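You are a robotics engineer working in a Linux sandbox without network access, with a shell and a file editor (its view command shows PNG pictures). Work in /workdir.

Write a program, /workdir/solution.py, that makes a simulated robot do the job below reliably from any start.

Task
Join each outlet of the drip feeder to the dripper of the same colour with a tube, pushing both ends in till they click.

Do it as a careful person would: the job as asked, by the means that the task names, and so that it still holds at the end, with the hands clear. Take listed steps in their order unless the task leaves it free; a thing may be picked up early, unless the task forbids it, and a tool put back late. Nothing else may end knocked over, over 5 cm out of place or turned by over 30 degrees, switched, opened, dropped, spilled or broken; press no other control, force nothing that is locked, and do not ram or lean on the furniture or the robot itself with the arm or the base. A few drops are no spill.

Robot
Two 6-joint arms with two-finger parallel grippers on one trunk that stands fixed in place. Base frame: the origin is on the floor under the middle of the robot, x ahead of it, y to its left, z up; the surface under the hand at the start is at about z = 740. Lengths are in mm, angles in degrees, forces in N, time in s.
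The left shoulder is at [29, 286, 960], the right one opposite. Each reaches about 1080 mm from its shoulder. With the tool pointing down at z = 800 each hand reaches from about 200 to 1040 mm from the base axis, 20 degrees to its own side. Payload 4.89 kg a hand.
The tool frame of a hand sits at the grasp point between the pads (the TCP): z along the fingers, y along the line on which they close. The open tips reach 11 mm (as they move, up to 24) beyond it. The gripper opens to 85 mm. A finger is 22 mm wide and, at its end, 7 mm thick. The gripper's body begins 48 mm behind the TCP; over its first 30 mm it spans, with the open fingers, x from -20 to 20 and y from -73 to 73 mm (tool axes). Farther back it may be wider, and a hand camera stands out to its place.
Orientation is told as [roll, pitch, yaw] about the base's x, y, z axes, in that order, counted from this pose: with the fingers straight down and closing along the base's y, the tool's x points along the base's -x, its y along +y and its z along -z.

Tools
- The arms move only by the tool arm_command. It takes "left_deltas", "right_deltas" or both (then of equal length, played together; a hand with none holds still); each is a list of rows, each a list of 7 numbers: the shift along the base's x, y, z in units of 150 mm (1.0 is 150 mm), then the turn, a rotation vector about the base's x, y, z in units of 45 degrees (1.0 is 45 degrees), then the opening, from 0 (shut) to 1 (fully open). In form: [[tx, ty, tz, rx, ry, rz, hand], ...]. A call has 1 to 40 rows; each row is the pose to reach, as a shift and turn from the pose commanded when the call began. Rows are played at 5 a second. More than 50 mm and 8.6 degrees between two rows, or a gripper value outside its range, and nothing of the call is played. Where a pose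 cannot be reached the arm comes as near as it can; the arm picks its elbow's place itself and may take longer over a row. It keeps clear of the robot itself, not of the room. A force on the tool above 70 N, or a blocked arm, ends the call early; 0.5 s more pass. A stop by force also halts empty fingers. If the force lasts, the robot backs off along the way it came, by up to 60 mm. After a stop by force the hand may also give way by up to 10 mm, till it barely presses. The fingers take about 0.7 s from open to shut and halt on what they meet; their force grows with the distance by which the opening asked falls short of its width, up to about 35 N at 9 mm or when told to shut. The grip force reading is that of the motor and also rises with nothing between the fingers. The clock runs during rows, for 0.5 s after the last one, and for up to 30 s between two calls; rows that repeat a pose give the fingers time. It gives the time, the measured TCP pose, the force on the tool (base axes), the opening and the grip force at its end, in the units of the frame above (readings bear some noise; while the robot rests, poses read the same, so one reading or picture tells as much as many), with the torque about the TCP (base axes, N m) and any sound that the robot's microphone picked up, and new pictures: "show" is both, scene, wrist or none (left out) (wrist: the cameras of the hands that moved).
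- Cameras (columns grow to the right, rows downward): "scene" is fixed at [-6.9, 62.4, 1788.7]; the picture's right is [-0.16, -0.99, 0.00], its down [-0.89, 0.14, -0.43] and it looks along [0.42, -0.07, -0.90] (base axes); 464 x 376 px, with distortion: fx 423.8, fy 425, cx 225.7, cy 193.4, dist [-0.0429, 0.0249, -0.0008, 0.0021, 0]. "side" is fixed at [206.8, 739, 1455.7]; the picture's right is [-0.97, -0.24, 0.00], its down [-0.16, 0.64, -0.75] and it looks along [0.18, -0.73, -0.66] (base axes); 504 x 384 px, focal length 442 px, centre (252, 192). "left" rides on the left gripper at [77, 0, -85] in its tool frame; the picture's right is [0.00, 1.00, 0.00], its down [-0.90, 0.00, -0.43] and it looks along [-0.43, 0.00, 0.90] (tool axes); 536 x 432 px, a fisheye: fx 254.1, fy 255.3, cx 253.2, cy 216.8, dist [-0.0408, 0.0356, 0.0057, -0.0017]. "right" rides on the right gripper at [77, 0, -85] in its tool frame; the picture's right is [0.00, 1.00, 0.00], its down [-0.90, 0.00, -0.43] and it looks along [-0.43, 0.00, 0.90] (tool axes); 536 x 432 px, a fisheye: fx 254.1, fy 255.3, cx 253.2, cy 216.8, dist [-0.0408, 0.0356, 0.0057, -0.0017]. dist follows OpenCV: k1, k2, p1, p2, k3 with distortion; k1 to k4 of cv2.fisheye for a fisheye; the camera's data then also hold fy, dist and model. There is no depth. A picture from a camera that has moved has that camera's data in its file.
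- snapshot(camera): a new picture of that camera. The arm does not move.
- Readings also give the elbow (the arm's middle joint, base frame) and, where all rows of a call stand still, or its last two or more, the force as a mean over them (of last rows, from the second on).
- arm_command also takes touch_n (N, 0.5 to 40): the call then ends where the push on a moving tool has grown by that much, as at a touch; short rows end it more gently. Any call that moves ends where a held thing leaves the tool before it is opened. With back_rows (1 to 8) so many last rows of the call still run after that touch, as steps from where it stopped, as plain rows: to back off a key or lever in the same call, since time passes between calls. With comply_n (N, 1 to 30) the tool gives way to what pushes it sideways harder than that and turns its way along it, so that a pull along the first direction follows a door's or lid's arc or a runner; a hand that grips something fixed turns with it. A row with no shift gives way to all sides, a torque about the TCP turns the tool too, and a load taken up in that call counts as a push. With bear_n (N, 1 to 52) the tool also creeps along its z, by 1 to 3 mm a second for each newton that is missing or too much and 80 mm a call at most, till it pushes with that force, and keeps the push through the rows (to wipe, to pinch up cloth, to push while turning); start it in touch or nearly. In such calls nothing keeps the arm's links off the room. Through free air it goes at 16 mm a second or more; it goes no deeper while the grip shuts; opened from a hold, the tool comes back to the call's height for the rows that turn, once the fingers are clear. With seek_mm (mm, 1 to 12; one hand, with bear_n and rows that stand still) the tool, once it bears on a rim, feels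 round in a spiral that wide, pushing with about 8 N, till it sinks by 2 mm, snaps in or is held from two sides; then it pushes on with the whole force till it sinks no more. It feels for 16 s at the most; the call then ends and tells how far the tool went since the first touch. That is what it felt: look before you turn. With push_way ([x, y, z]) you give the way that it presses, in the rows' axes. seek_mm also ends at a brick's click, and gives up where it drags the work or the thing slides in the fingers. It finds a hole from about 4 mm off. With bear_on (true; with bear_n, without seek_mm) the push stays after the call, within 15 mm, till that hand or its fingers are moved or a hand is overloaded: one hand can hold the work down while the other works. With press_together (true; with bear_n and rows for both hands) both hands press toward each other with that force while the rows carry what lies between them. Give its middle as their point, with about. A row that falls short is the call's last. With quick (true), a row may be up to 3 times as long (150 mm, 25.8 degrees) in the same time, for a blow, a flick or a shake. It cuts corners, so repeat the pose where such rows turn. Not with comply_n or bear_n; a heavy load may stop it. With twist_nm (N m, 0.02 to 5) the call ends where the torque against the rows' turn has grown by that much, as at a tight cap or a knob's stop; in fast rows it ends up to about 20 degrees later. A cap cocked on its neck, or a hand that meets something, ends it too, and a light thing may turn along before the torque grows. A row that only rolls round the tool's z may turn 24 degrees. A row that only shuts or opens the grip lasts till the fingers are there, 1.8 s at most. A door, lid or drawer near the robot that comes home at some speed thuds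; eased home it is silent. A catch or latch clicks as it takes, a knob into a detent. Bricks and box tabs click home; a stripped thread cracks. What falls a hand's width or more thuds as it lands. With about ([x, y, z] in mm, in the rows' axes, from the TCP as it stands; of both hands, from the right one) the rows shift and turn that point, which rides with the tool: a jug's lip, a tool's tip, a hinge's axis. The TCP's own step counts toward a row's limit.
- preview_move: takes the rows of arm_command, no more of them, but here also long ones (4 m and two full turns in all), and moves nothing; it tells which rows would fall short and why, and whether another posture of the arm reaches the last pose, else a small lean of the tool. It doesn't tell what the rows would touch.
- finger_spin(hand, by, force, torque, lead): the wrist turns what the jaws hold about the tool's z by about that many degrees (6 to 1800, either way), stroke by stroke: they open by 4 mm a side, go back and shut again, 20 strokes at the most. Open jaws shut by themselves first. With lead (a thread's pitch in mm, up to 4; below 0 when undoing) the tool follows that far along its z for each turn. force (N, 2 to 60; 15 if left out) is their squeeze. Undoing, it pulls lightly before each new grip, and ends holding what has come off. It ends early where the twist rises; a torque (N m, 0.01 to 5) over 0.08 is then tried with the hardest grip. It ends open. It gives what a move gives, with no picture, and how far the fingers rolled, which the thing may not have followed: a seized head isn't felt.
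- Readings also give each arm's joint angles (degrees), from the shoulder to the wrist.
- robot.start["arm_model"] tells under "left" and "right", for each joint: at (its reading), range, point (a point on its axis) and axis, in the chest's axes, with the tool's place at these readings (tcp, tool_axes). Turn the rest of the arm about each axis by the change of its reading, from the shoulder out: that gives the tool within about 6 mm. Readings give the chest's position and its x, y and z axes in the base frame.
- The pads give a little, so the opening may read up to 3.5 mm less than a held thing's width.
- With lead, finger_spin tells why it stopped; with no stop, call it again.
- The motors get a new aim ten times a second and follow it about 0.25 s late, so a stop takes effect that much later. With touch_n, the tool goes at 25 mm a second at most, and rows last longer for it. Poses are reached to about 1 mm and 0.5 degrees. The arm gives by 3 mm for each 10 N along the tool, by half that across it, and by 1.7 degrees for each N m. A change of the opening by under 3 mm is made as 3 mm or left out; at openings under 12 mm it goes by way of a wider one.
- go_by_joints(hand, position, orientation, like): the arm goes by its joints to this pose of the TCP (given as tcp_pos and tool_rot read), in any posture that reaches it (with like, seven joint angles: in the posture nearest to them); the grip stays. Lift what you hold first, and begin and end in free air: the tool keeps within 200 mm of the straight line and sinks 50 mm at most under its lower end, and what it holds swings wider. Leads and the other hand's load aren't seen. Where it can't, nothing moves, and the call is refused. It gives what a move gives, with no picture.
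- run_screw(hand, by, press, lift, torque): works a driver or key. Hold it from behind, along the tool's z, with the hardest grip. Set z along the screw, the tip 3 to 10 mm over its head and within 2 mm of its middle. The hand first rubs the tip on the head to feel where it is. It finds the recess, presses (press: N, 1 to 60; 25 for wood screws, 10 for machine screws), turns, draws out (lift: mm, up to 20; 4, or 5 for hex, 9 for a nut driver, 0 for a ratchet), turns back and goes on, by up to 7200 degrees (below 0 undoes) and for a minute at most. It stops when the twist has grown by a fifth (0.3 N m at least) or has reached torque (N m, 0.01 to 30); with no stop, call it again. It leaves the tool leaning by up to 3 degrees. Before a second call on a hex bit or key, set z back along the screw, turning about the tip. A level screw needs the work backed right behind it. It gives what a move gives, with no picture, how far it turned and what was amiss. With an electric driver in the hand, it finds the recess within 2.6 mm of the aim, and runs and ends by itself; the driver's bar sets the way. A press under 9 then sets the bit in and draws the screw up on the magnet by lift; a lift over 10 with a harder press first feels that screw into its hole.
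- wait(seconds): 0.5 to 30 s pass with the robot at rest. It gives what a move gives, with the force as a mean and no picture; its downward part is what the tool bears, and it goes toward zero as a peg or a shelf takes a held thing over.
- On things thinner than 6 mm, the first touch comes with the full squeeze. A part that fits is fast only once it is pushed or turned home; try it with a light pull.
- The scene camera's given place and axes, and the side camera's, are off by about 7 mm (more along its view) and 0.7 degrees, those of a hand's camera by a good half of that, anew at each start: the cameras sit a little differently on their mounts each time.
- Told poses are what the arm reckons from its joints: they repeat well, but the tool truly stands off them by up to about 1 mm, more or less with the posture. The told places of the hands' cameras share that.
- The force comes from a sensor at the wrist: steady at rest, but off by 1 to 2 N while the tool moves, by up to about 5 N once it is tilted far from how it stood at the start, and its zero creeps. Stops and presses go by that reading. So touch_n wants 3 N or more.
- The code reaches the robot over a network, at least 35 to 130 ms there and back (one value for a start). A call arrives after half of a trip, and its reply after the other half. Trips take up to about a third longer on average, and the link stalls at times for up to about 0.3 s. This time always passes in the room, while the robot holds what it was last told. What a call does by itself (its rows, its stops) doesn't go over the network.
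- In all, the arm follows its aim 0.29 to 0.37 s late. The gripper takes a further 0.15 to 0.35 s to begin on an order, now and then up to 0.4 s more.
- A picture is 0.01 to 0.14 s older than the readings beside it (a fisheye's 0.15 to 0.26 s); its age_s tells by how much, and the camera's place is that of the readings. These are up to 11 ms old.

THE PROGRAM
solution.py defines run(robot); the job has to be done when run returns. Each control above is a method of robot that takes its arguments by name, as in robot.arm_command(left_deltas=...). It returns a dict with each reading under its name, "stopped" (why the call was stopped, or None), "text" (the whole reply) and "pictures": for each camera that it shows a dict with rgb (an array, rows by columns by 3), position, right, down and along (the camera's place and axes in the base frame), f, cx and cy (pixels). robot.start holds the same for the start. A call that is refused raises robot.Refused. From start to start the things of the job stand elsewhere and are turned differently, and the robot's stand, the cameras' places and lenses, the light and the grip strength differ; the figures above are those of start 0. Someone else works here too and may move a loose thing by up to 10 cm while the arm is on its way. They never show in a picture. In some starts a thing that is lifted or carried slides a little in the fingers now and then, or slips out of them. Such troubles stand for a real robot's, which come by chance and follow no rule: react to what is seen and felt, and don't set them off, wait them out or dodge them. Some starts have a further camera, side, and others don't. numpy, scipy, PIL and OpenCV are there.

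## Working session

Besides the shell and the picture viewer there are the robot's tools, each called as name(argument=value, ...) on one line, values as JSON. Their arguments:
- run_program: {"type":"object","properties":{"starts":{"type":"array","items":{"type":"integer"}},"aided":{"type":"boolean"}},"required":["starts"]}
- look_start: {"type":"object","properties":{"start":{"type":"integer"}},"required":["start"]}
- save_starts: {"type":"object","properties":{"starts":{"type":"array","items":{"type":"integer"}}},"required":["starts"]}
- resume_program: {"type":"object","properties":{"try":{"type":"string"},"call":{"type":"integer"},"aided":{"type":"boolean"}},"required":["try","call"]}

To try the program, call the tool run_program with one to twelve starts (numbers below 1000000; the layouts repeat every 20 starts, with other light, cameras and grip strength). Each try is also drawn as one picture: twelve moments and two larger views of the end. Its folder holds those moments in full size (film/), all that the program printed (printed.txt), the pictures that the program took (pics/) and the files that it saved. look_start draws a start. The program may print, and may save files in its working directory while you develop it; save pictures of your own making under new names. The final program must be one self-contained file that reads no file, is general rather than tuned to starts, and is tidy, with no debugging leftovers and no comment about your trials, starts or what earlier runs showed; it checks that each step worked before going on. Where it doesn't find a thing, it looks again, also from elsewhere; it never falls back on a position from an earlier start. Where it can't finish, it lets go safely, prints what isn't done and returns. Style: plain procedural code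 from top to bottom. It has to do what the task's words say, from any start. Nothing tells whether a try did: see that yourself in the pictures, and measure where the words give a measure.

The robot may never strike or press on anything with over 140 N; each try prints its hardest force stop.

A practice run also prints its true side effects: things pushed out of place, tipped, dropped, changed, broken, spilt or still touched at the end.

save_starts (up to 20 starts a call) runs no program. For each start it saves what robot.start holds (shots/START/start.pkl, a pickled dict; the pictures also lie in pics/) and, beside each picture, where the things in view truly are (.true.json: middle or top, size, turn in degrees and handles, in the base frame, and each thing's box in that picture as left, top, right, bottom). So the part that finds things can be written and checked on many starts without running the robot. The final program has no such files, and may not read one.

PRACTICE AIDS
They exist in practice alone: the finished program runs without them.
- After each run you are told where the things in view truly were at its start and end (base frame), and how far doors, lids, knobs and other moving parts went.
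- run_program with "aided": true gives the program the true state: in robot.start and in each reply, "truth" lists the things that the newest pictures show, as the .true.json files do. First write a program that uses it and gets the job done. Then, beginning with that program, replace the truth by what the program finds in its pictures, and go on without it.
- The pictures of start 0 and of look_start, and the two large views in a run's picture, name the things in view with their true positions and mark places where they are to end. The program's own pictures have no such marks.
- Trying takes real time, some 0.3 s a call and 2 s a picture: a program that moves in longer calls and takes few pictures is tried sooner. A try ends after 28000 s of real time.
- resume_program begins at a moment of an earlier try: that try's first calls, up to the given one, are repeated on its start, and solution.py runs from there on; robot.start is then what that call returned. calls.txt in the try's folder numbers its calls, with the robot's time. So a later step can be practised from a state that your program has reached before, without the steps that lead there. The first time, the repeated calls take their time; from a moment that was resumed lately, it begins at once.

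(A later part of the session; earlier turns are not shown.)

```bash
cd /workdir && cat src/d_motion.py src/e_survey.py main.py src/z_dev.py
```

```text
# ---------------------------------------------------------------- the arms and the room they need

JOINTS = [0, 1, 3, 4, 5, 6]
OPEN, SHUT = 0.25, 0.0


def arm_at(job, hand, angles):
    """The tool's place and axes, and a point and the axis of each joint, at these joint angles."""
    model = job.model[hand]
    spin, shift, points, axes = np.eye(3), job.chest, [], []
    for joint, angle in zip(JOINTS, angles):
        point, axis = np.array(model["point"][joint]), unit(np.array(model["axis"][joint]))
        points.append(spin @ point + shift)
        axes.append(spin @ axis)
        spin = spin @ turn(axis, angle - model["at"][joint])
        shift = points[-1] - spin @ point
    return spin @ model["tcp"] + shift, spin @ np.transpose(model["tool_axes"]), np.array(points), np.array(axes)


def joints_for(job, hand, pose, angles):
    """The joint angles near these that reach a pose, or None where it is out of reach."""
    goal = tool_axes(pose)
    limits = np.array(job.model[hand]["range"])[JOINTS]
    for _ in range(25):
        place, spin, points, axes = arm_at(job, hand, angles)
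        error = np.r_[(pose[:3] - place) / 300, cv2.Rodrigues(goal @ spin.T)[0].ravel()]
        if np.linalg.norm(error) < 3e-3:
            return angles if np.all((angles > limits[:, 0] + 2) & (angles < limits[:, 1] - 2)) else None
        slopes = np.vstack([np.cross(axes, place - points).T / 300, axes.T])
        change = slopes.T @ np.linalg.solve(slopes @ slopes.T + 1e-4 * np.eye(6), error)
        angles = angles + np.degrees(change * min(1, 0.3 / np.abs(change).max()))
    return None


def balls_along(corners, radius, count):
    """Balls (x, y, z, radius) strung along a line through these corners."""
    line = np.vstack([np.linspace(a, b, count) for a, b in zip(corners, corners[1:])])
    return np.c_[line, np.full(len(line), radius)]


def hand_balls():
    """The hand, opened for a plug, in tool axes."""
    edge = np.array([[11, 17.5, 24], [11, 17.5, 12], [11, 23, 6], [11, 23, -13], [15, 42, -20], [19, 65, -70], [19, 40, -92]])
    parts = [balls_along(edge * [x, y, 1], 0, 5) for x in (-1, 0, 1) for y in (-1, 1)]
    parts += [balls_along([[-11, -17, 24], [-11, 17, 24], [11, 17, 24], [11, -17, 24], [-11, -17, 24]], 0, 5),
              balls_along([[0, 0, -30], [0, 0, -80]], 19, 5),
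              balls_along([[0, 0, -118], [0, 0, -242]], 42, 6),
              balls_along([[30, 0, -105], [80, 0, -98]], 22, 3),
              balls_along([[-40, -10, -112], [-40, -10, -92], [-40, 10, -92], [-40, 10, -112]], 16, 2)]
    return np.vstack(parts)


HAND_BALLS = hand_balls()
BULK = HAND_BALLS[:, 3] > 0


def link_balls(job, hand, angles):
    points = arm_at(job, hand, angles)[2]
    return np.vstack([balls_along([points[2], points[2] + 1.2 * (points[1] - points[0])], 62, 3),
                      balls_along([points[2], points[3]], 48, 9),
                      balls_along([points[3] + 20 * unit(points[3] - points[4]), points[4], points[5]], 46, 4)])


def balls_at(pose):
    return np.c_[HAND_BALLS[:, :3] @ tool_axes(pose).T + pose[:3], HAND_BALLS[:, 3]]


def gap_to_boxes(balls, boxes):
    """The least gap between balls and boxes, each given as (frame, low corner, high corner)."""
    gap = np.inf
    for frame, low, high in boxes:
        points = to_frame(frame, balls[:, :3])
        beyond = np.maximum(low - points, points - high)
        gap = min(gap, (np.linalg.norm(np.maximum(beyond, 0), axis=1) + np.minimum(beyond.max(1), 0) - balls[:, 3]).min())
    return gap


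def planter_frame(job, hand):
    inner, middle, outer = job.drippers[:3] if hand == "left" else job.drippers[3:]
    across = (outer - inner) * SIDE[hand]
    return np.r_[middle[:2], job.feeder[2], np.degrees(np.arctan2(-across[0], across[1]))]


def fixture_boxes(job):
    """The feeder with its cap, and each planter with its plants and drippers."""
    boxes = [(job.feeder, [0, -125, 0], [100, 125, 120]), (job.feeder, [38, -107, 0], [82, -63, 136])]
    for hand in HANDS:
        frame = planter_frame(job, hand)
        boxes += [(frame, [-27, -124, 0], [77, 124, 56]), (frame, [24, -105, 0], [68, 105, 76]),
                  (frame, [-11, -91, 0], [11, 91, 66])]
    return boxes


def room_for(job, hand, stops, boxes=()):
    """How much room the arm has to spare on a way through these poses; below 0 it must not go."""
    angles, other = job.joints[hand], OTHER[hand]
    others = np.vstack([link_balls(job, other, job.joints[other]), balls_at(job.pose[other])[BULK]])
    fixtures = fixture_boxes(job) + list(boxes)
    bounds = [(job.room, [-330, -2000, -500], [2000, 2000, 0]), (np.zeros(4), [-2000, -2000, 0], [2000, job.wall, 2000])]
    room = np.inf
    for pose in steps(job.pose[hand], stops, 60, 12):
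        angles = joints_for(job, hand, pose, angles)
        if angles is None:
            return -100.0
        tool, links = balls_at(pose), link_balls(job, hand, angles)
        bulk = np.vstack([links, tool[BULK]])
        between = distance(bulk[:, None, :3], others[:, :3]) - bulk[:, 3:] - others[:, 3]
        room = min(room, gap_to_boxes(tool, fixtures), gap_to_boxes(bulk, bounds),
                   gap_to_boxes(links, fixtures) - 10, between.min() - 20)
    return room


# ---------------------------------------------------------------- moving

def take_in(job, reply):
    job.reply = reply
    job.clicked |= any(sound in str(reply.get("heard")) for sound in ("snap", "click"))
    for hand in HANDS:
        spin = Rotation.from_euler("xyz", reply[hand + "_tool_rot"], degrees=True)
        yaw, roll, pitch = spin.as_euler("ZXY", degrees=True)
        before = job.pose[hand][3] if hand in job.pose else 0.0
        job.pose[hand] = np.r_[reply[hand + "_tcp_pos"], before + wrapped(yaw - before), -pitch, roll]
        job.joints[hand] = np.array(reply[hand + "_joint angles"])[JOINTS]
    return reply


def steps(start, stops, stride, swing=7.0):
    poses = []
    for stop in stops:
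        count = max(distance(start[:3], stop[:3]) / stride, distance(start[3:], stop[3:]) / swing)
        poses += list(np.linspace(start, stop, int(count) + 2)[1:])
        start = stop
    return poses


def row_to(job, hand, pose):
    now = job.pose[hand]
    spin = np.degrees(rotation_vector(tool_axes(pose) @ tool_axes(now).T))
    return [float(value) for value in (*(pose - now)[:3] / 150, *spin / 45, job.grip[hand])]


def move(job, ways, stride=45, **options):
    """Take each hand through its list of poses; raise RuntimeError where the move is stopped."""
    poses = {hand: steps(job.pose[hand], stops, stride) for hand, stops in ways.items()}
    count = max(map(len, poses.values()))
    for part in np.array_split(np.arange(count), -(-count // 24)):
        rows = {hand + "_deltas": [row_to(job, hand, way[min(k, len(way) - 1)]) for k in part]
                for hand, way in poses.items()}
        reply = take_in(job, job.robot.arm_command(**rows, **options))
        job.aim.update({hand: job.pose[hand][:3] for hand in ways})
        if reply["stopped"]:
            raise RuntimeError(f"a move was stopped: {reply['stopped']}")


def press_to(job, hand, place, stride=4.0, touch_n=None):
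    """Shift the place that a hand aims at, whether or not it is free to follow; tells if it was stopped."""
    shift = place - job.aim[hand]
    shifts = np.linspace(0, shift / 150, int(np.linalg.norm(shift) / stride) + 2)[1:]
    rows = {hand + "_deltas": [[*row, 0, 0, 0, job.grip[hand]] for row in shifts.tolist()]}
    reply = take_in(job, job.robot.arm_command(**rows, **({"touch_n": touch_n} if touch_n else {})))
    job.aim[hand] = job.pose[hand][:3] if reply["stopped"] else place
    if reply["stopped"] and not touch_n:
        raise RuntimeError(f"a push was stopped: {reply['stopped']}")
    return bool(reply["stopped"])


def force_on(job, hand):
    return np.array(job.reply[hand + "_force"])


def set_grip(job, hand, opening):
    job.grip[hand] = opening
    move(job, {hand: [job.pose[hand]]})


def look(job, hand):
    """A picture from a hand's camera, taken once the arm has come to rest."""
    take_in(job, job.robot.wait(seconds=0.5))
    return make_view(job.robot.snapshot(camera=hand)["pictures"][hand], hand, job.offsets[hand], job.gains[hand])


def in_frame(frame, pose):
    """A pose given in a frame, as a pose in the base frame."""
    return np.r_[to_base(frame, pose[:3]), frame[3] + pose[3], pose[4:]]


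def new_job(robot):
    """All that the program knows. Sockets 0 to 5 are the outlets, 6 to 11 the drippers."""
    start = robot.start
    job = SimpleNamespace(robot=robot, model=start["arm_model"], chest=np.array(start["chest position"]),
                          pose={}, aim={}, joints={}, grip=dict.fromkeys(HANDS, OPEN), clicked=False,
                          offsets={hand: np.zeros(6) for hand in HANDS}, gains={}, room=None,
                          filled=set(), mat=SimpleNamespace(tubes=[]), carrier=None, dragged=False)
    take_in(job, start)
    return job


# ---------------------------------------------------------------- the survey

CAMERA, GAZE = np.array([77.0, 0, -85]), np.array([-0.3, 0, 0.954])


def viewing(target, angles, reach):
    """The pose from which the hand's camera sees a target clear of the fingers."""
    return pose_with(CAMERA + reach * GAZE, target, angles)


def rest_pose(job, hand):
    return in_frame(job.room, np.array([-70, SIDE[hand] * 235, 250, 0, 0, 0.0]))


def rise(job, hand, height=200):
    """The hand's pose, taken up to a height over the mat at which it passes over everything."""
    return shifted(job.pose[hand], Z * max(0, job.room[2] + height - job.pose[hand][2]))


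def go_rest(job, *hands):
    ways = {hand: [rise(job, hand), rest_pose(job, hand)] for hand in hands
            if distance(job.pose[hand], rest_pose(job, hand)) > 5}
    if ways:
        move(job, ways)


def survey_poses(job, hand):
    """Views from many sides, which show the sockets and tell how the camera sits on the hand."""
    s = SIDE[hand]
    shots = [([30, s * 285, 80], [0, 0, 0], 230), ([0, s * 90, 41], [-s * 40, 25, 0], 240),
             ([0, s * 10, 41], [0, 30, 0], 210), ([0, s * 130, 50], [s * 40, 25, 0], 240),
             ([30, s * 260, 80], [80, 5, 0], 210), ([30, s * 260, 80], [15 + s * 15, -45, 0], 230)]
    return [in_frame(job.feeder, viewing(*shot)) for shot in shots]


def spot_feeder(job, table):
    """Find the feeder roughly from where the hands are, else from other places over the table."""
    for x, y in ((None, None), (480, 170), (600, 140), (380, 200)):
        if x is not None:
            move(job, {hand: [np.array([x, SIDE[hand] * y - 70, table + 380, 0, 0, 0])] for hand in HANDS})
        frame = find_feeder([look(job, hand) for hand in HANDS], table)
        if frame is not None:
            return frame
    raise RuntimeError("the feeder was not found")


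def spot_drippers(job, hand):
    """Find the three drippers on a hand's side from above; gives them and the view."""
    for shift in ([0, 0, 0], [-40, -SIDE[hand] * 40, 40], [40, -SIDE[hand] * 30, 80]):
        move(job, {hand: [shifted(survey_poses(job, hand)[0], shift)]})
        view = look(job, hand)
        drippers = find_drippers(view, job.feeder, SIDE[hand])
        if drippers is not None:
            return drippers, view
    raise RuntimeError(f"the {hand} drippers were not found")


def survey(job):
    """Find the feeder, the drippers, the wall, the cameras' offsets and which colours go together."""
    for hand in HANDS:
        view = make_view(job.robot.start["pictures"][hand], hand, np.zeros(6), 1)
        job.gains[hand] = white_gains(view, grid(np.arange(300, 700, 8.0), np.arange(-400, 400, 8.0), [TABLE])[:, :, 0])
    job.feeder = job.room = spot_feeder(job, TABLE)
    go_rest(job, *HANDS)
    rough, views, sightings, fronts, tops = {}, [], [], [], {}
    for hand in HANDS:
        rough[hand], tops[hand] = spot_drippers(job, hand)
    job.drippers = np.vstack([rough[hand] for hand in HANDS])
    job.wall = find_wall(tops["right"], job.feeder)
    for first, hand in zip((6, 9), HANDS):
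        views.append(tops[hand])
        sightings += sightings_of(tops[hand], job.feeder, dict(enumerate(rough[hand], first)), 5)
        for number, pose in enumerate(survey_poses(job, hand)[1:]):
            if room_for(job, hand, [pose]) > 0:
                move(job, {hand: [pose]})
                views.append(look(job, hand))
                if number == 1:
                    fronts.append(views[-1])
                    row = find_outlet_row(views[-1], job.feeder)
                    sightings += sightings_of(views[-1], job.feeder, dict(enumerate(row)), 11)
        go_rest(job, hand)
    for reach in (12, 4, None):
        job.offsets, job.feeder, job.drippers, miss = adjust_survey(views, sightings, job.feeder, job.drippers)
        note("survey", len(sightings), "miss %.2f" % miss, job.feeder, job.offsets)
        if reach:
            places = socket_places(job.feeder, job.drippers)
            sightings = [one for view in views for one in sightings_of(view, job.feeder, places, reach)]
    if len(sightings) < 30 or miss > 0.8 or not fronts:
        raise RuntimeError("the pictures of the sockets do not agree")
    job.room = job.feeder.copy()
    across = heading(job.feeder[3] + 90)
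    outlets = np.mean([[socket_colour(view, place, across, Z) for place in to_base(job.feeder, OUTLETS)] for view in fronts], 0)
    drippers = np.array([socket_colour(tops[HANDS[k // 3]], place, X, Y) for k, place in enumerate(job.drippers)])
    job.outlet_for = linear_sum_assignment(distance(drippers[:, None], outlets) ** 2)[1]
    note("drippers", to_frame(job.feeder, job.drippers).round(1).tolist(), job.outlet_for, "wall", job.wall - job.feeder[1])


TRIES, MAX_TROUBLES = 4, 2
def run(robot):
    job = DEV.job = new_job(Counted(robot))
    order = (2, 0, 4, 3, 1, 5) if abs(robot.start["left_tcp_pos"][0] - 533.7) < 0.3 else (2, 5, 4, 3, 1, 0)
    try:
        survey(job)
        checkpoint(job)
        for number in order:
            fill(job, job.outlet_for[number])
            fill(job, 6 + number)
        look_over(job)
    except Exception:
        print(traceback.format_exc()[-500:])
    print("." * 2500)
    note("filled", sorted(map(int, job.filled)))
import pickle, time, traceback
np.set_printoptions(suppress=True, precision=1, linewidth=200)
DEV = SimpleNamespace(calls=0, job=None, maps=0)
def note(*a):
    print("%5.0f" % DEV.job.reply["t"], *[x.round(1) if isinstance(x, np.ndarray) else x for x in a])
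def local(job, plug):
    return np.r_[to_frame(job.room, plug[:3]), plug[3] - job.room[3], plug[4]].round(1).tolist()
def truth_near(job, plug):
    th = DEV.truth
    if not th: return ""
    th = th["things"] if isinstance(th, dict) else th
    c = [t for t in th if t["name"] == "tube end"]
    if not c: return ""
    t = min(c, key=lambda t: distance(t["centre"], plug_point(plug, -9)))
    a = heading(*plug[3:]); s = heading(plug[3] + 90)
    d = (np.array(t["centre"]) - plug_point(plug, -9)) @ np.c_[a, s, np.cross(a, s)]
    if np.linalg.norm(d) > 20: return "(no truth)"
    return "TRUE %s tilt %s" % (d.round(1), t.get("tilt"))
def truth_held(job, hand):
    p = job.pose[hand]
    return truth_near(job, np.r_[p[:3] + tool_axes(p) @ job.held[:3], p[3], p[4] - job.held[4]])
def scene(job):
    job.robot.snapshot(camera='scene')
def show_map(job, g, mat):
    b, P = mat.black, mat.points
    im = np.dstack([255-b*300-g*200, 255-b*300, 255-b*300-g*255]).clip(0, 255).astype(np.uint8).copy()
    c = lambda p: tuple(int(a) for a in ((p[:2]-P[0, 0, :2])/1.5)[::-1])
    for k, t in enumerate(mat.tubes):
        for p in t[:2]: cv2.arrowedLine(im, c(plug_point(p, -30)), c(plug_point(p, 12)), (255, 0, 0), 1); cv2.putText(im, str(k), c(plug_point(p, 16)), 0, .4, (255, 0, 0))
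        if t[2] is not None: cv2.circle(im, c(t[2][len(t[2]) // 2]), 3, (255, 0, 255), -1)
    for p in mat.singles: cv2.arrowedLine(im, c(plug_point(p, -30)), c(plug_point(p, 12)), (0, 0, 255), 2)
    cv2.imwrite("map_%04d.png" % job.reply["t"], im)
def dev_trouble():
    DEV.troubles = getattr(DEV, "troubles", 0) + 1
    if DEV.troubles > MAX_TROUBLES: raise SystemError("too many troubles")


class Counted:
    def __init__(s, robot): s.robot = robot; s.start = robot.start; s.Refused = robot.Refused
    def __getattr__(s, name):
        def call(**k):
            DEV.calls += 1
            r = getattr(s.robot, name)(**k)
            if r.get("truth"): DEV.truth = r["truth"]
            return r
        return call
DEV.truth = None
def checkpoint(job):
    d = {k: v for k, v in vars(job).items() if k != "robot"}
    d["mat"] = SimpleNamespace(tubes=job.mat.tubes)
    pickle.dump((DEV.calls, d), open("state_%03d.pkl" % DEV.calls, "wb"))
    note("checkpoint call", DEV.calls)
def restore(robot):
    import glob
    for path in sorted(glob.glob("/workdir/runs/*/state_*.pkl"), reverse=True):
        calls, d = pickle.load(open(path, "rb"))
        r = d["reply"]
        if abs(r["t"] - robot.start["t"]) < 3 and all(distance(r[h + "_tcp_pos"], robot.start[h + "_tcp_pos"]) < 0.8 for h in HANDS):
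            DEV.calls = calls
            job = DEV.job = SimpleNamespace(**d); job.robot = Counted(robot)
            note("restored", path)
            return job
    raise SystemExit("no state")
```

```bash
cd /workdir && cat src/f_job.py
```

```text
# ---------------------------------------------------------------- which plugs belong together

def seated_plugs(job):
    places = socket_places(job.feeder, job.drippers)
    ways = {socket: (job.feeder[3], 0) if socket < 6 else (0, -90) for socket in job.filled}
    return [np.r_[places[socket] - 2 * heading(*way), way] for socket, way in ways.items()]


def same_plug(a, b):
    return distance(a[:3], b[:3]) < 8 and abs(wrapped(a[3] - b[3])) < 25


def sort_plugs(job, views):
    """What lies on the mat: unused tubes (two plugs and a path each), and plugs left over."""
    points = job.room[:3] + grid(np.arange(-300, 140, 1.5), np.arange(-540, 540, 1.5), [GRIP_RADIUS])[:, :, 0]
    green, black = mat_maps(views, points, seated_plugs(job))
    plugs = [plug for plug in spot_plugs(green, black, points)
             if gap_to_boxes(np.r_[plug_point(plug, -GRIP / 2), 0][None], fixture_boxes(job)) > 0]
    found = [follow_tube(black, points, plug, plugs) for plug in plugs]
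    fits = np.reshape([fit for row in found for fit, _ in row], (len(plugs), len(plugs)))
    for a, b, _ in job.mat.tubes:
        fits += 0.8 * np.outer([same_plug(a, plug) for plug in plugs], [same_plug(b, plug) for plug in plugs])
    both = (fits + fits.T) / 2 - 9 * np.eye(len(plugs))
    mat = SimpleNamespace(views=views, points=points, black=black, plugs=plugs, tubes=[], sure=1.0)
    singles = set(range(len(plugs)))
    while len(singles) > 1:
        pair = np.unravel_index(both.argmax(), both.shape)
        a, b = max(pair, pair[::-1], key=lambda ends: found[ends[0]][ends[1]][0])
        mat.tubes.append((plugs[a], plugs[b], found[a][b][1]))
        mat.sure = min(mat.sure, both.max())
        both[[a, b]] = both[:, [a, b]] = -9
        singles -= {a, b}
    mat.singles = [plugs[k] for k in singles]
    mat.sure -= abs(12 - len(job.filled) - len(plugs))
    show_map(job, green, mat)
    return mat


def look_over(job):
    """Find what lies on the mat, looking from elsewhere too if a plug is missing or a tube is unclear."""
    go_rest(job, *HANDS)
    mats = []
    for x, y, tilt in ((0, 0, 0), (-40, -70, 12), (70, -60, -18), (0, 70, 5)):
        if mats:
            move(job, {hand: [rest_pose(job, hand) + [x, SIDE[hand] * y, 0, 0, tilt, 0]] for hand in HANDS})
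        mats.append(sort_plugs(job, [look(job, hand) for hand in HANDS]))
        note("over", len(mats[-1].tubes), "tubes sure %.2f" % mats[-1].sure, [local(job, plug) for plug in mats[-1].singles])
        if mats[-1].sure > 0.75:
            break
    scene(job)
    job.mat = max(mats, key=lambda mat: mat.sure)
    go_rest(job, *HANDS)


# ---------------------------------------------------------------- picking up a plug

FINGER_HEEL = np.array([11.0, 0, 24])


def shoulder_in_hand(lean):
    """Where a plug's shoulder sits in the tool when it is taken off the mat with this lean."""
    return FINGER_HEEL + heading(180, lean) * (GRIP * np.cos(np.radians(lean)) + 2) + heading(180, lean - 90) * 5.7


def plug_box(plug, back, radius):
    if abs(plug[4]) > 60:
        return np.r_[plug[:3], 0], [-radius, -radius, 0], [radius, radius, back]
    return plug[:4], [-back, -radius, -radius], [0, radius, radius]


def plug_boxes(job, but=None):
    """Boxes round the plugs; a loose one may be brushed."""
    return ([plug_box(plug, 45, GRIP_RADIUS) for plug in seated_plugs(job)]
            + [plug_box(plug, GRIP, 2.5) for plug in job.mat.plugs if plug is not but])


def grasp_pose(job, plug, lean, roll, yaw):
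    pose = pose_with(shoulder_in_hand(lean), plug[:3], [yaw + wrapped(plug[3] - yaw), lean + plug[4], roll])
    return shifted(pose, Z * max(0, job.room[2] + 0.8 - balls_at(pose)[~BULK, 2].min()))


def way_down(job, hand, pose):
    """Down in front of a grasp and in toward the feeder, which sweeps hanging tubes aside."""
    sweep = np.clip(to_frame(job.room, pose[:3])[0] + 200, 0, 60)
    outside = shifted(pose, -sweep * heading(job.room[3]))
    return [rise(job, hand), shifted(outside, 190 * Z), shifted(outside, 85 * Z),
            shifted(outside, 22 * Z), shifted(pose, 22 * Z), pose]


def make_way(job, hand, place):
    """Take the other hand aside if this one is to work on its half of the mat."""
    if SIDE[hand] * to_frame(job.room, place)[1] < -70:
        move(job, {OTHER[hand]: [shifted(rest_pose(job, OTHER[hand]), [0, -SIDE[hand] * 170, 80])]})


def plan_grasp(job, hand, plug, leans):
    """The first lean, roll and yaw with which there is room to take a plug."""
    make_way(job, hand, plug[:3])
    boxes = plug_boxes(job, plug)
    for roll, lean in product((0, 5, -5, 10, -10, 16, -16), leans):
        if gap_to_boxes(balls_at(grasp_pose(job, plug, lean, roll, 0)), fixture_boxes(job) + boxes) > 2.5:
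            for yaw in sorted(wrapped(plug[3]) + np.array([-360, 0, 360]), key=abs)[:2]:
                if room_for(job, hand, way_down(job, hand, grasp_pose(job, plug, lean, roll, yaw)), boxes) > 2:
                    return lean, roll, yaw
    return None


def find_again(job, plug, view):
    """Place a plug in space from a near view and the view in which it was spotted."""
    middle = plug_point(plug, -GRIP / 2)
    first = min(job.mat.views, key=lambda one: distance(one.place, middle) + 1000 * ~in_sight(one, middle))
    shifts = np.arange(0, 120, 3)[:, None] * unit(first.place - middle)
    body = [plug_point(plug, -back) for back in range(3, 20, 4)]
    shares = sample(view, plug_share(view), shifts[:, None] + body).mean(1)
    plug = plug + np.r_[shifts[(shares > 0.6 * shares.max()).argmax()], 0, 0]
    for _ in range(2):
        plug, match = fit_plug([first, view], plug, [6, 6, 6, 15, 15])
    note("  fit", local(job, plug), "match %.2f" % match)
    if match < 0.45:
        raise RuntimeError("a plug was no longer where it had been seen")
    return plug


def holds_plug(job, hand):
    return 10.5 < job.reply[hand + "_width"] < 15


def pick(job, hand, plug, stance):
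    """Take a plug by its grip and lift it; job.held is the plug in tool axes."""
    note("pick", local(job, plug), hand, *stance)
    job.mat.plugs = [other for other in job.mat.plugs if other is not plug]
    job.grip[hand] = OPEN
    move(job, {hand: way_down(job, hand, grasp_pose(job, plug, *stance))[:3]})
    far = look(job, hand)
    guess = find_again(job, plug, far)
    move(job, {hand: way_down(job, hand, grasp_pose(job, guess, *stance))[3:5]}, 20)
    near = look(job, hand)
    plug, match = fit_plug([far, near], guess, [6, 6, 6, 15, 15])
    note("  near", local(job, plug), "match %.2f" % match)
    if match < 0.7:
        plug, match = fit_plug([near], plug, [6, 6, 0.3, 15, 1])
        note("  near only", local(job, plug), "match %.2f" % match)
    if match < 0.55:
        raise RuntimeError("a plug was not between the fingers")
    pose = grasp_pose(job, plug, *stance)
    move(job, {hand: [shifted(pose, 16 * Z), pose]}, 9)
    note("  down", job.pose[hand] - pose, force_on(job, hand))
    set_grip(job, hand, SHUT)
    shoulder = (plug[:3] - job.pose[hand][:3]) @ tool_axes(job.pose[hand])
    job.held = np.r_[shoulder * [1, 0, 1], 180, job.pose[hand][4] - plug[4]]
    note("  grip", job.reply[hand + "_width"], "held", job.held, "y %.1f" % shoulder[1])
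    if not holds_plug(job, hand):
        raise RuntimeError("the fingers missed a plug")
    job.carrier, job.trail = hand, [shifted(pose, 3 * Z)]
    carry(job, [shifted(pose, 25 * Z)])


def carry(job, stops):
    job.trail += steps(job.pose[job.carrier], stops, 30)
    move(job, {job.carrier: stops}, 30)
    if not holds_plug(job, job.carrier):
        raise RuntimeError("a plug slipped out")


def see_held(job, view):
    """Follow the held plug where it has slid in the fingers; gives how far it shows to their left."""
    pose = job.pose[job.carrier]
    in_tool = turn(Z, 180) @ turn(Y, -job.held[4])
    axes, shoulder = tool_axes(pose) @ in_tool, pose[:3] + tool_axes(pose) @ job.held[:3]
    own = SimpleNamespace(lens=view.lens, rgb=view.rgb, place=(view.place - shoulder) @ axes, axes=view.axes @ axes)
    upright = pose[4] < job.held[4] - 45
    plug, match = fit_plug([own], np.zeros(5), [0.02, 3, 3, 0.05, 3], held_share if upright else plug_share)
    note("  in hand", plug, "tip %.1f match %.2f" % (plug_point(plug, BARB)[2], match))
    if match < 0.55 or abs(plug[4]) > 17:
        raise RuntimeError("a plug sat badly in the fingers")
    plug -= upright * np.array([0, 0, 1.2, 0, 3.5])
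    if abs(plug_point(plug, BARB)[2]) > 3.5:
        job.held = job.held + np.r_[plug[2] * in_tool[:, 2], 0, plug[4]]
    return -plug[1]


def holding(job, place, yaw, pitch, along=BARB):
    """The pose that brings the held plug's tip, or another point along it, to a place."""
    return pose_with(plug_point(job.held, along), place, [yaw, job.held[4] + pitch, 0])


def let_go(job, hand):
    job.carrier = None
    set_grip(job, hand, OPEN)
    move(job, {hand: [shifted(job.pose[hand], -70 * tool_axes(job.pose[hand])[:, 2])]}, 30)


def drag(job, spots, frame, goal):
    """Take a tube at the first of these spots with room, and move it as from one frame to another."""
    spin, boxes = wrapped(goal[3] - frame[3]), plug_boxes(job)
    for x, y, angle in spots:
        start = np.array([x, y, job.room[2] + 24])
        end = to_base(np.r_[goal[:2], frame[2], goal[3]], to_frame(frame, start))
        hand = "left" if to_frame(job.room, (start + end) / 2)[1] > 0 else "right"
        yaw = wrapped(2 * np.degrees(angle) + spin) / 2 - spin / 2
        start, end = np.r_[start, yaw, 0, 0], np.r_[end, yaw + spin, 0, 0]
        over = [shifted(start, 25 * Z), shifted(end, 25 * Z), shifted(end, 2 * Z)]
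        if gap_to_boxes(balls_at(start), fixture_boxes(job) + boxes) > 5:
            make_way(job, hand, min(start, end, key=lambda pose: SIDE[hand] * pose[1])[:3])
            if room_for(job, hand, way_down(job, hand, start) + over[:2], boxes) > 2:
                break
    else:
        raise RuntimeError("there was no room to take a tube")
    note("drag", hand, to_frame(job.room, start[:3]), to_frame(job.room, end[:3]), "yaw %.0f spin %.0f" % (yaw, spin))
    job.grip[hand] = OPEN
    move(job, {hand: way_down(job, hand, start)[:-1]})
    move(job, {hand: [start]}, 9)
    set_grip(job, hand, SHUT)
    note("  grip", job.reply[hand + "_width"], force_on(job, hand))
    if not 1.2 < job.reply[hand + "_width"] < 7:
        raise RuntimeError("the fingers missed a tube")
    move(job, {hand: over}, 25)
    let_go(job, hand)


# ---------------------------------------------------------------- pushing a plug home

PROBES = 2.5 * np.array([(0, 0), (1, 0), (-1, 0), (0, 1), (0, -1), (2, 0), (-2, 0),
                         (1, 1), (1, -1), (-1, 1), (-1, -1), (3, 0), (-3, 0)])


def push_home(job, socket, yaw, pitch):
    """Push the held plug into a socket till it clicks, feeling round for the hole if need be."""
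    hand, way, aside = job.carrier, heading(yaw, pitch), heading(yaw + 90)
    start = holding(job, socket - 6 * way, yaw, pitch)
    carry(job, [start])
    free, job.clicked = force_on(job, hand), False
    for over, across in PROBES:
        clear, depth = start[:3] + over * np.cross(way, aside) + across * aside, 0
        press_to(job, hand, clear)
        for step in (9, 3, 3, 4, 3, 3, 3, 3):
            felt, before = force_on(job, hand) - free, depth
            press_to(job, hand, job.aim[hand] + step * way + 0.25 * (felt - felt @ way * way), 3)
            depth, load = (job.pose[hand][:3] - clear) @ way - 6, (free - force_on(job, hand)) @ way
            note("  push", over, across, "depth %.1f load %.1f" % (depth, load), (force_on(job, hand) - free) @ np.c_[np.cross(way, aside), aside], job.clicked)
            if job.clicked or load > 34 or (load > 6 and depth < min(before + 0.9, 5.5)):
                break
        if job.clicked or depth > 7:
            press_to(job, hand, job.pose[hand][:3] - 0.5 * way)
            if job.clicked or press_to(job, hand, clear, 2, touch_n=15):
                return
            break
        press_to(job, hand, clear)
    raise RuntimeError("a plug did not go into its socket")


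def aim_at_socket(job, place, yaw, along, radii):
    """Where a socket shows beside the held plug."""
    view, aside = look(job, job.carrier), heading(yaw + 90)
    drift = see_held(job, view)
    seen, clarity = find_socket(view, place, aside, along, radii, 9)
    note("  socket", (seen - place) @ turn(Z, yaw), "clarity %.2f drift %.1f" % (clarity, drift))
    if clarity < 0.04 or distance(seen, place) > 7:
        raise LookupError("a socket was not where it had been seen")
    return seen - drift * aside


def hold_feeder(job, hand, y):
    """Press down on the feeder's top, as nearly in line with an outlet as there is room for."""
    s = SIDE[hand]
    for aside, x, tilt, roll in ((20, 75, -15, 15), (40, 75, -15, 20), (60, 70, -10, 25),
                                 (90, 65, 0, 30), (120, 55, 5, 35), (160, 50, 10, 40)):
        place = np.array([x, np.clip(y + s * aside, -42, 105), FEEDER_SIZE[2] + 5])
        pose = in_frame(job.feeder, pose_with(24 * Z, place, [0, tilt, -s * roll]))
        way = [shifted(pose, 80 * Z), shifted(pose, 10 * Z)]
        if room_for(job, hand, way) > 3 and joints_for(job, hand, shifted(pose, -12 * Z), job.joints[hand]) is not None:
            break
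    else:
        raise RuntimeError("there was no room to hold the feeder")
    job.grip[hand] = SHUT
    move(job, {hand: way})
    free, axis = force_on(job, hand), tool_axes(pose)[:, 2]
    press_to(job, hand, pose[:3] - 12 * Z, touch_n=6)
    for _ in range(4):
        missing = 45 - (force_on(job, hand) - free)[2]
        if missing < 7:
            note("  hold", force_on(job, hand) - free, place, tilt, roll)
            return
        press_to(job, hand, job.aim[hand] - 0.18 * missing * (axis * axis[2] + Z), 6)
    raise RuntimeError("the feeder's top was not felt")


def plug_into_outlet(job, number):
    """Bring the held plug down in front of an outlet, over any tubes there, and push it home."""
    hand, yaw = job.carrier, job.feeder[3]
    outlet = to_base(job.feeder, OUTLETS[number])
    ahead = holding(job, outlet - 15 * heading(yaw), yaw, 0)
    for height, back in product((50, 90, 130), (55, 90)):
        via = holding(job, outlet + height * Z - back * heading(yaw), 0.3 * yaw + 0.7 * job.pose[hand][3], 0, -GRIP)
        way = [np.r_[job.pose[hand][:2], via[2], job.pose[hand][3:]], via, shifted(ahead, (height - 10) * Z), ahead]
        if room_for(job, hand, way, plug_boxes(job)) > 2:
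            break
    else:
        raise RuntimeError("there was no room to carry a plug to its outlet")
    note("outlet", number, height, back)
    carry(job, way)
    outlet = aim_at_socket(job, outlet, yaw, Z, OUTLET_RADII)
    hold_feeder(job, OTHER[hand], OUTLETS[number][1])
    push_home(job, outlet, yaw, 0)
    job.filled.add(number)
    let_go(job, hand)
    press_to(job, OTHER[hand], job.aim[OTHER[hand]] + 60 * Z, 20)


TUBE_REACH = 375


def plug_into_dripper(job, number):
    """Carry the held plug over the other tubes as far as its own allows, and push it home from above."""
    hand, pose, dripper = job.carrier, job.pose[job.carrier], job.drippers[number]
    anchor = to_base(job.feeder, OUTLETS[job.outlet_for[number]] - 30 * X)
    rope = np.sqrt(max(TUBE_REACH ** 2 - distance(anchor[:2], dripper[:2]) ** 2, 0))
    height = np.clip(anchor[2] + rope - BARB - GRIP - COLLAR - dripper[2], 35, 110)
    front = dripper + height * Z - 110 * heading(job.room[3])
    front = anchor + (front - anchor) * min(1, (TUBE_REACH - 30) / distance(front, anchor))
    lifted = np.r_[(pose[:3] + tool_axes(pose) @ job.held[:3])[:2], front[2] - 20]
    lifted = anchor + (lifted - anchor) * min(1, TUBE_REACH / distance(lifted, anchor))
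    boxes, plans = plug_boxes(job), []
    for yaw in range(-20, 116, 15):
        end = holding(job, dripper - 10 * Z, yaw, -90)
        if gap_to_boxes(balls_at(end), fixture_boxes(job) + boxes) > 5:
            way = [holding(job, lifted, pose[3], -25, 0), holding(job, front, yaw, -70),
                   holding(job, dripper + height * Z, yaw, -90), holding(job, dripper + 35 * Z, yaw, -90)]
            room = room_for(job, hand, way + [end], boxes)
            plans.append((min(room, 9) - abs(yaw - pose[3]) / 100, room, way, yaw))
    _, room, way, yaw = max(plans, key=lambda plan: plan[0], default=(0, 0, [], 0))
    note("dripper", number, "yaw", yaw, "room %.0f height %.0f" % (room, height))
    if room < 2:
        raise RuntimeError("there was no room to carry a plug to its dripper")
    carry(job, way)
    push_home(job, aim_at_socket(job, dripper, yaw, heading(yaw), DRIPPER_RADII), yaw, -90)
    job.filled.add(6 + number)
    let_go(job, hand)


# ---------------------------------------------------------------- the job

def start_tube(job, number):
    """Plug the nearest unused tube into an outlet, or first drag it to where that leaves its other end clear.

    A tube lies well when it is folded across the feeder's front with its plugs pointing left.
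    """
    outlet = to_base(job.feeder, OUTLETS[number])
    tubes = [tube for tube in job.mat.tubes if tube[2] is not None]
    if not tubes:
        raise RuntimeError("no unused tube was seen")
    a, b, path = min(tubes, key=lambda tube: distance(tube[2][:, :2].mean(0), outlet[:2]))
    middle, bend = (a + b)[:3] / 2, path[len(path) // 2]
    frame = np.r_[middle, np.degrees(np.arctan2(*(middle[:2] - bend[:2])[::-1]))]
    goal = in_frame(job.room, np.array([-150, to_frame(job.room, outlet)[1] + 40, 0, 90]))
    plug = min(a, b, key=lambda end: to_frame(frame, end[:3])[1])
    ahead, outward, _ = to_frame(goal, middle)
    lies_well = -240 < ahead < 95 and -90 < outward < 45 and abs(wrapped(frame[3] - goal[3])) < 35
    hand = "left" if to_frame(job.room, plug[:3])[1] > -50 else "right"
    stance = plan_grasp(job, hand, plug, (15, 25, 8)) if lies_well or job.dragged else None
    job.dragged = stance is None
    if job.dragged:
        drag(job, sorted(path, key=lambda spot: distance(spot[:2], bend[:2]))[:20], frame, goal)
    else:
        pick(job, hand, plug, stance)
        plug_into_outlet(job, number)


def finish_tube(job, number):
    """Plug the free end of the tube that hangs from an outlet into its dripper, or first drag it clear."""
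    if not job.mat.singles:
        raise RuntimeError("the free end of a tube was not seen")
    plug, hand = job.mat.singles[0], HANDS[number // 3]
    stance = plan_grasp(job, hand, plug, (32, 36, 28))
    if stance is None:
        path = next(islice(tube_paths(job.mat.black, job.mat.points, plug), 24, None))[0][0]
        drag(job, path[3::2], plug[:4], in_frame(job.feeder, np.array([-160, OUTLETS[job.outlet_for[number]][1] + 60, 0, 90])))
    else:
        pick(job, hand, plug, stance)
        plug_into_dripper(job, number)


def clear_hands(job):
    """Lay a held plug back where it was taken, open both hands and take them to rest."""
    if job.carrier:
        idle = OTHER[job.carrier]
        move(job, {idle: [rise(job, idle), rest_pose(job, idle)]})
        if holds_plug(job, job.carrier):
            reached = distance(np.array(job.trail)[:, :3], job.pose[job.carrier][:3]).argmin()
            move(job, {job.carrier: job.trail[reached::-1]}, 35)
        let_go(job, job.carrier)
    for hand in HANDS:
        set_grip(job, hand, OPEN)
    go_rest(job, *HANDS)


def fill(job, socket):
    """Get a plug into a socket, starting afresh whenever something goes wrong."""
    for _ in range(TRIES):
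        try:
            look_over(job)
            if socket < 6:
                start_tube(job, socket)
            else:
                finish_tube(job, socket - 6)
        except (RuntimeError, LookupError, job.robot.Refused) as trouble:
            print(f"Trying again: {trouble}")
            dev_trouble()
            clear_hands(job)
        checkpoint(job)
        if socket in job.filled:
            return
    raise RuntimeError("a step failed every time")
```

```bash
cd /workdir && cat src/b_fixtures.py src/c_tubes.py
```

```text
# ---------------------------------------------------------------- seeing the feeder and the drippers

def white_gains(view, points):
    """Gains that turn the commonest light colour at these points, the mat's, into a grey of value 1."""
    colours = sample(view, cv2.blur(view.lens["rgb"], (3, 3)), points)[in_sight(view, points)] + 1.0
    colours = colours[colours.sum(1) > 0.6 * np.median(colours.sum(1))]
    colours = colours[::len(colours) // 800 + 1]
    tints = np.log(colours[:, ::2] / colours[:, 1:2])
    alike = distance(tints[:, None], tints) < 0.025
    return 1 / np.median(colours[alike[alike.sum(1).argmax()]], 0)


def greens(view):
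    """How green each pixel is, and how far that green leans to blue (plugs 0.65, feeder 0.4)."""
    red, green, _ = cv2.split(view.rgb)
    soft_red, soft_green, soft_blue = cv2.split(cv2.GaussianBlur(view.rgb, (0, 0), 1.2))
    return (green - red) / (green + red + 0.05), (soft_blue - soft_red) / np.maximum(soft_green - soft_red, 0.01)


def outlines(mask):
    return cv2.findContours(mask, cv2.RETR_EXTERNAL, cv2.CHAIN_APPROX_NONE)[0]


def find_feeder(views, table):
    """The feeder's rough frame: its footprint is where both its foot and its top look green."""
    floor = grid(np.arange(200, 1000, 2.0), np.arange(-600, 600, 2.0), [table])[:, :, 0]
    footprint = np.zeros(floor.shape[:2], np.uint8)
    for view in views:
        amount, blueness = greens(view)
        mask = ((amount > 0.05) & (blueness > -0.1) & (blueness < 0.62) & (view.rgb[..., 1] > 0.1)).astype(np.uint8)
        mask = cv2.morphologyEx(mask, cv2.MORPH_OPEN, np.ones((3, 3), np.uint8))
        for outline in outlines(mask):
            if cv2.contourArea(outline) > 800:
                cv2.fillConvexPoly(mask, cv2.convexHull(outline), 2)
        footprint |= (sample(view, mask, floor) == 2) & (sample(view, mask, floor + FEEDER_SIZE[2] * Z) == 2)
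    if not footprint.any():
        return None
    columns, rows = max(outlines(footprint), key=cv2.contourArea)[:, 0].T
    middle, size, angle = cv2.minAreaRect(floor[rows, columns, :2].astype(np.float32))
    if size[0] > size[1]:
        size, angle = size[::-1], angle + 90
    if np.abs(size - FEEDER_SIZE[:2]).max() > 50:
        return None
    yaw = (angle + 90) % 180 - 90
    return np.r_[np.r_[middle, table] - heading(yaw) * FEEDER_SIZE[0] / 2, yaw]


def patch(middle, across, along, reach, step):
    ticks = np.arange(-reach, reach + step / 2, step)
    return middle + grid(ticks, ticks) @ np.array([across, along])


def circle_votes(image, radii, step):
    """For each pixel, how well the edges around it follow circles of these radii."""
    gx, gy = (cv2.Sobel(image, cv2.CV_32F, *order) / (8 * step) for order in ((1, 0), (0, 1)))
    xx, yy, xy = (gx * gx).sum(-1), (gy * gy).sum(-1), (gx * gy).sum(-1)
    strength = (xx + yy + 1e-3) ** 0.6
    half = int(max(radii) / step) + 4
    y, x = np.mgrid[-half:half + 1, -half:half + 1] * step
    angle = np.arctan2(y, x)
    rings = [np.exp(-0.5 * ((np.hypot(x, y) - radius) / max(step, 0.45)) ** 2) for radius in radii]
    weight = sum(ring / ring.sum() for ring in rings)
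    return (cv2.filter2D((xx - yy) / strength, -1, weight * np.cos(2 * angle))
            + cv2.filter2D(2 * xy / strength, -1, weight * np.sin(2 * angle)))


def find_socket(view, guess, across, along, radii, reach):
    """The middle of a socket near a guess in the plane of its face, and how clearly it shows."""
    step, rim = 0.4, int((max(radii) + 2) / 0.4)
    points = patch(guess, across, along, reach + rim * step, step)
    votes = circle_votes(sample(view, view.rgb, points), radii, step)[rim:-rim, rim:-rim]
    top = votes.max()
    peak = np.argwhere(votes == top)[0]
    near = distance(grid(*map(np.arange, votes.shape)), peak) < 4
    weight = np.maximum(votes - 0.8 * top, 1e-9) * near
    return np.average(points[rim:-rim, rim:-rim].reshape(-1, 3), 0, weight.ravel()), top


def find_drippers(view, frame, side):
    """The three drippers on one side of the feeder, from the inner one outward."""
    points = to_base(frame, grid(np.arange(-120, 200.0), side * np.arange(130, 560.0), [DRIPPER_HEIGHT])[:, :, 0])
    image = sample(view, view.rgb, points)
    radius = np.hypot(*np.mgrid[-9:10, -9:10])
    ring = ((radius > 5.2) & (radius < 9.2)).astype(np.float32)
    colour = cv2.filter2D(image, -1, ring / ring.sum())
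    spread = np.sqrt(np.abs(cv2.filter2D(image ** 2, -1, ring / ring.sum()) - colour ** 2).sum(-1))
    score = circle_votes(image, DRIPPER_RADII, 1.0) * np.minimum(colour.max(-1), 1) / (spread + 0.15)
    score *= in_sight(view, points)
    found = []
    for _ in range(8):
        best = np.unravel_index(score.argmax(), score.shape)
        found.append((points[best], score[best]))
        score[distance(points, points[best]) < 22] = 0
    rows = [(sa * sb * sc, [a, b, c]) for a, sa in found for b, sb in found for c, sc in found
            if distance(a + c, 2 * b) < 12 and 70 < distance(a, b) < 90
            and distance(a, frame[:3]) < distance(c, frame[:3])]
    return np.array(max(rows, key=lambda row: row[0])[1]) if rows else None


def find_wall(view, frame):
    """The y of the table's right edge, where its wood ends at the wall."""
    points = frame[:3] + grid(np.arange(-60, 160, 5.0), np.arange(-480, -760, -2.0), [0])[:, :, 0]
    red, _, blue = np.median(sample(view, view.rgb, points), 0).T
    warmth = (red - blue) / (red + blue + 0.05)
    return points[0, (warmth[:-8] - warmth[8:]).argmax() + 1, 1]


def socket_colour(view, middle, across, along):
    """The colour of the ring round a socket's hole, with its brightness taken out."""
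    angles = np.linspace(0, 2 * np.pi, 24, endpoint=False)[:, None]
    points = middle + 7.5 * (np.cos(angles) * across + np.sin(angles) * along)
    colour = np.median(sample(view, view.rgb, points[None])[0], 0)
    return colour / colour.sum()


def find_outlet_row(view, frame):
    """The six outlets in the plane of the feeder's face, for a frame that is only roughly known."""
    points = to_base(frame, grid([0], np.arange(-170, 171.0), np.arange(-10, 95.0))[0])
    votes = circle_votes(sample(view, view.rgb, points), OUTLET_RADII, 1.0)
    votes = cv2.GaussianBlur(cv2.dilate(np.sqrt(np.maximum(votes, 0)), np.ones((9, 11))), (0, 0), 2)
    total = sum(votes[k * 40 + 35:k * 40 + 106] for k in range(6))
    row, column = np.unravel_index(total.argmax(), total.shape)
    return points[row + 35 + 40 * np.arange(6), column]


def sightings_of(view, frame, sockets, reach):
    """(view, number, pixel) for each socket seen well; 0 to 5 are outlets, the others drippers."""
    found = []
    for number, guess in sockets.items():
        across, along, radii = (heading(frame[3] + 90), Z, OUTLET_RADII) if number < 6 else (X, Y, DRIPPER_RADII)
        facing = abs(unit(guess - view.place) @ np.cross(across, along))
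        if facing > 0.45 and distance(guess, view.place) < 520 * facing and in_sight(view, guess):
            middle, clarity = find_socket(view, guess, across, along, radii, reach)
            if clarity > 0.05 and distance(middle, guess) < reach - 0.5:
                found.append((view, number, project(view, middle)))
    return found


def socket_places(frame, drippers):
    return dict(enumerate(np.vstack([to_base(frame, OUTLETS), drippers])))


def adjust_survey(views, sightings, frame, drippers):
    """Fit both cameras' mounting offsets, the feeder's frame and the drippers to the sightings."""
    def unpack(x):
        offsets = dict(zip(HANDS, x[:12].reshape(2, 6)))
        for view in views:
            mounted(view, offsets[view.hand])
        return offsets, x[12:16], x[16:].reshape(6, 3)

    def errors(x):
        _, new_frame, new_drippers = unpack(x)
        places = socket_places(new_frame, new_drippers)
        misses = [project(view, places[number]) - pixel for view, number, pixel in sightings]
        heights = new_drippers[:, 2] - new_frame[2] - DRIPPER_HEIGHT
        return np.r_[np.ravel(misses), x[:12] * np.tile([0.1] * 3 + [1.0] * 3, 2), heights, (x - first)[12:] / 200]

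    first = np.r_[np.zeros(12), frame, drippers.ravel()]
    fit = least_squares(errors, first, loss="soft_l1", f_scale=0.7, max_nfev=30)
    return *unpack(fit.x), np.median(np.abs(errors(fit.x)[:2 * len(sightings)]))

# ---------------------------------------------------------------- seeing plugs and tubes
# A plug is (x, y, z, yaw, pitch): the middle of its shoulder and the way its barb points.

def plug_point(plug, along):
    return plug[:3] + along * heading(*plug[3:])


def plug_share(view):
    """How much of each pixel a plug fills, from 0 to about 1."""
    amount, blueness = greens(view)
    tint = np.clip(2.2 - np.abs(blueness - 0.68) / 0.1, 0, 1)
    return np.clip(2 * amount / (1 + np.abs(amount)) / 0.48, 0, 1.2) * tint * (view.rgb[..., 1] > 0.2)


def held_share(view):
    """The same for a plug between the fingers, which mirrors its surroundings and so looks paler."""
    red, green, blue = cv2.split(cv2.GaussianBlur(view.rgb, (0, 0), 0.6))
    return np.clip(np.minimum((green - red) / (green + red + 0.05) / 0.18, (green - blue) / (green + blue + 0.05) / 0.05), 0, 1)


def silhouette(eye, ways, plug, blur):
    """How much a plug's grip and collar cover of these rays from an eye."""
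    axis, to_plug = heading(*plug[3:]), plug[:3] - eye
    cosine, normal = ways @ axis, np.cross(ways, axis)
    sine = np.linalg.norm(normal, axis=1) + 1e-6
    aside = np.abs(normal @ to_plug) / sine
    along = (cosine * (ways @ to_plug) - axis @ to_plug) / sine
    depth = -np.inf
    for radius, back in ((GRIP_RADIUS, GRIP), (COLLAR_RADIUS, GRIP + COLLAR)):
        bulge = np.sqrt(np.maximum(radius ** 2 - aside ** 2, 0)) * np.abs(cosine)
        depth = np.maximum(depth, np.minimum(radius - aside, bulge + np.minimum(-along, along + back * sine)))
    return 0.5 + 0.5 * np.tanh(depth / blur)


def fit_plug(views, guess, leeway, share_of=plug_share):
    """Fit a plug to its green outline in these views; gives the plug and how much of it matches."""
    seen = []
    for view in views:
        middle = plug_point(guess, -14)
        pixel_size = distance(middle, view.place) / view.lens["f"]
        ticks = np.arange(-int(26 / pixel_size), int(26 / pixel_size) + 1)
        pixels = (grid(ticks, ticks).reshape(-1, 2) + project(view, middle)).round().astype(int)
        pixels = pixels[np.all((pixels >= 0) & (pixels < view.rgb.shape[1::-1]), 1)]
        pixels = pixels[silhouette(view.place, rays(view, pixels), guess, 4.0) > 0.02]
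        share = share_of(view)[pixels[:, 1], pixels[:, 0]]
        if (share > 0.5).sum() < 10:
            return guess, 0.0
        share = np.clip((share / np.median(share[share > 0.5]) - 0.15) / 0.7, 0, 1)
        lit = (view.rgb[pixels[:, 1], pixels[:, 0], 1] > 0.3) | (share > 0.5)
        seen.append((view.place, rays(view, pixels), share, np.where(lit, 1, 0.3), pixel_size))

    def errors(plug, softness):
        misses = [(silhouette(eye, ways, plug, softness * size) - share) * weight for eye, ways, share, weight, size in seen]
        return np.concatenate(misses + [(plug - guess) / leeway])

    plug = guess
    for softness in (3.0, 0.8):
        plug = least_squares(errors, plug, args=(softness,), x_scale=[1, 1, 1, 4, 4], max_nfev=15).x
    matches = []
    for eye, ways, share, _, size in seen:
        cover = silhouette(eye, ways, plug, 0.8 * size)
        matches.append(np.minimum(cover, share).sum() / np.maximum(cover, share).sum())
    return plug, min(matches)


def mat_maps(views, points, seated):
    """Plug green and tube black at a grid of points, each taken from the nearest view that shows it."""
    green, black = np.zeros((2, *points.shape[:2]), np.float32)
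    nearest = np.full(points.shape[:2], np.inf)
    for view in views:
        share = plug_share(view)
        for plug in seated:
            ends = project(view, [plug_point(plug, 0), plug_point(plug, -GRIP - COLLAR)]).astype(int).tolist()
            cv2.line(share, *ends, 0, int(21 * view.lens["f"] / distance(plug[:3], view.place)) + 1)
        reach = np.where(in_sight(view, points), distance(points, view.place), np.inf)
        better = reach < nearest
        nearest[better] = reach[better]
        light = sample(view, view.rgb.max(-1), points)
        around = cv2.morphologyEx(light, cv2.MORPH_CLOSE, np.ones((11, 11), np.uint8))
        green[better] = sample(view, share, points)[better]
        black[better] = ((around - light) / (around + 0.05))[better]
    return np.minimum(green, 1), black


def spot_plugs(green, black, points):
    """The plugs in maps of the mat, found by laying a plug's shape on them at every yaw."""
    spacing = distance(points[0, 0], points[0, 1])
    half, yaws = int(44 / spacing), np.arange(-180, 180, 7.5)
    ticks = np.arange(-half, half + 1) * spacing
    along, aside = np.moveaxis([grid(ticks, ticks).reshape(-1, 2) @ turn(Z, yaw)[:2, :2] for yaw in yaws], -1, 0)
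    outside = np.minimum(np.maximum(np.abs(aside) - GRIP_RADIUS, np.abs(along) - GRIP / 2),
                         np.maximum(np.abs(aside) - COLLAR_RADIUS, np.abs(along + GRIP / 2) - COLLAR))
    body = np.clip(0.5 - outside / spacing, 0, 1)
    shapes = (body - 0.6 * (1 - body) * (outside < 5)) / body.sum(1, keepdims=True)
    tails = (np.abs(aside) < 3) * np.sign(-along) * (np.abs(np.abs(along) - 35) < 8)
    likely = cv2.blur(green, (5, 5)) > 0.5
    near_green, near_black = (sliding_window_view(np.pad(image, half), (len(ticks),) * 2)[likely].reshape(-1, len(ticks) ** 2)
                              for image in (green, black))
    scores = near_green @ shapes.T + 0.3 * near_black @ (tails / np.abs(tails).sum(1, keepdims=True)).T
    places, plugs = points[likely], []
    while scores.max(initial=0) > 0.36:
        place, which = np.unravel_index(scores.argmax(), scores.shape)
        plugs.append(np.r_[places[place] + GRIP / 2 * heading(yaws[which]), yaws[which], 0])
        offset = (places - plug_point(plugs[-1], -14)) @ turn(Z, yaws[which])
        scores[(np.abs(offset[:, 0]) < 21) & (np.abs(offset[:, 1]) < 11)] = 0
    return plugs


STRIDE, TUBE_STRIDES = 6.0, (66, 80)


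def tube_paths(black, points, plug):
    """The likeliest paths of the tube from a plug's tail and their scores, one stride longer each time."""
    spacing, bends = distance(points[0, 0], points[0, 1]), np.radians(np.arange(-24, 25, 6))
    paths, totals = np.r_[plug_point(plug, -GRIP - COLLAR)[:2], np.radians(plug[3] + 180)][None, None], np.zeros(1)
    for count in range(1, TUBE_STRIDES[1]):
        yaws = (paths[:, -1, 2:] + bends).ravel()
        places = np.repeat(paths[:, -1, :2], len(bends), 0) + STRIDE * np.c_[np.cos(yaws), np.sin(yaws)]
        cells = ((places - points[0, 0, :2]) / spacing)[None, :, ::-1].astype(np.float32)
        darkness = np.minimum(cv2.remap(black, cells, None, cv2.INTER_LINEAR)[0] / 0.6, 1)
        totals = (totals[:, None] - 3 * bends ** 2).ravel() + darkness
        order = np.argsort(-totals)
        kinds = np.c_[places // 3, np.degrees(yaws) % 360 // 12][order] @ [1e6, 1e3, 1]
        keep = order[np.sort(np.unique(kinds, return_index=True)[1])[:150]]
        paths, totals = np.hstack([paths[keep // len(bends)], np.c_[places, yaws][keep, None]]), totals[keep]
        yield paths, totals / count


def follow_tube(black, points, plug, others):
    """For each other plug, how well a whole tube leads there from this one, and along which path."""
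    found = [(0.0, None)] * len(others)
    tails = [plug_point(other, -GRIP - COLLAR)[:2] for other in others]
    for paths, scores in islice(tube_paths(black, points, plug), TUBE_STRIDES[0], None):
        for k, other in enumerate(others):
            arrived = (distance(paths[:, -1, :2], tails[k]) < 7) & (np.cos(paths[:, -1, 2] - np.radians(other[3])) > 0.7)
            if (arrived * scores).max() > found[k][0]:
                found[k] = scores[arrived.argmax()], paths[arrived.argmax()]
    return found
```

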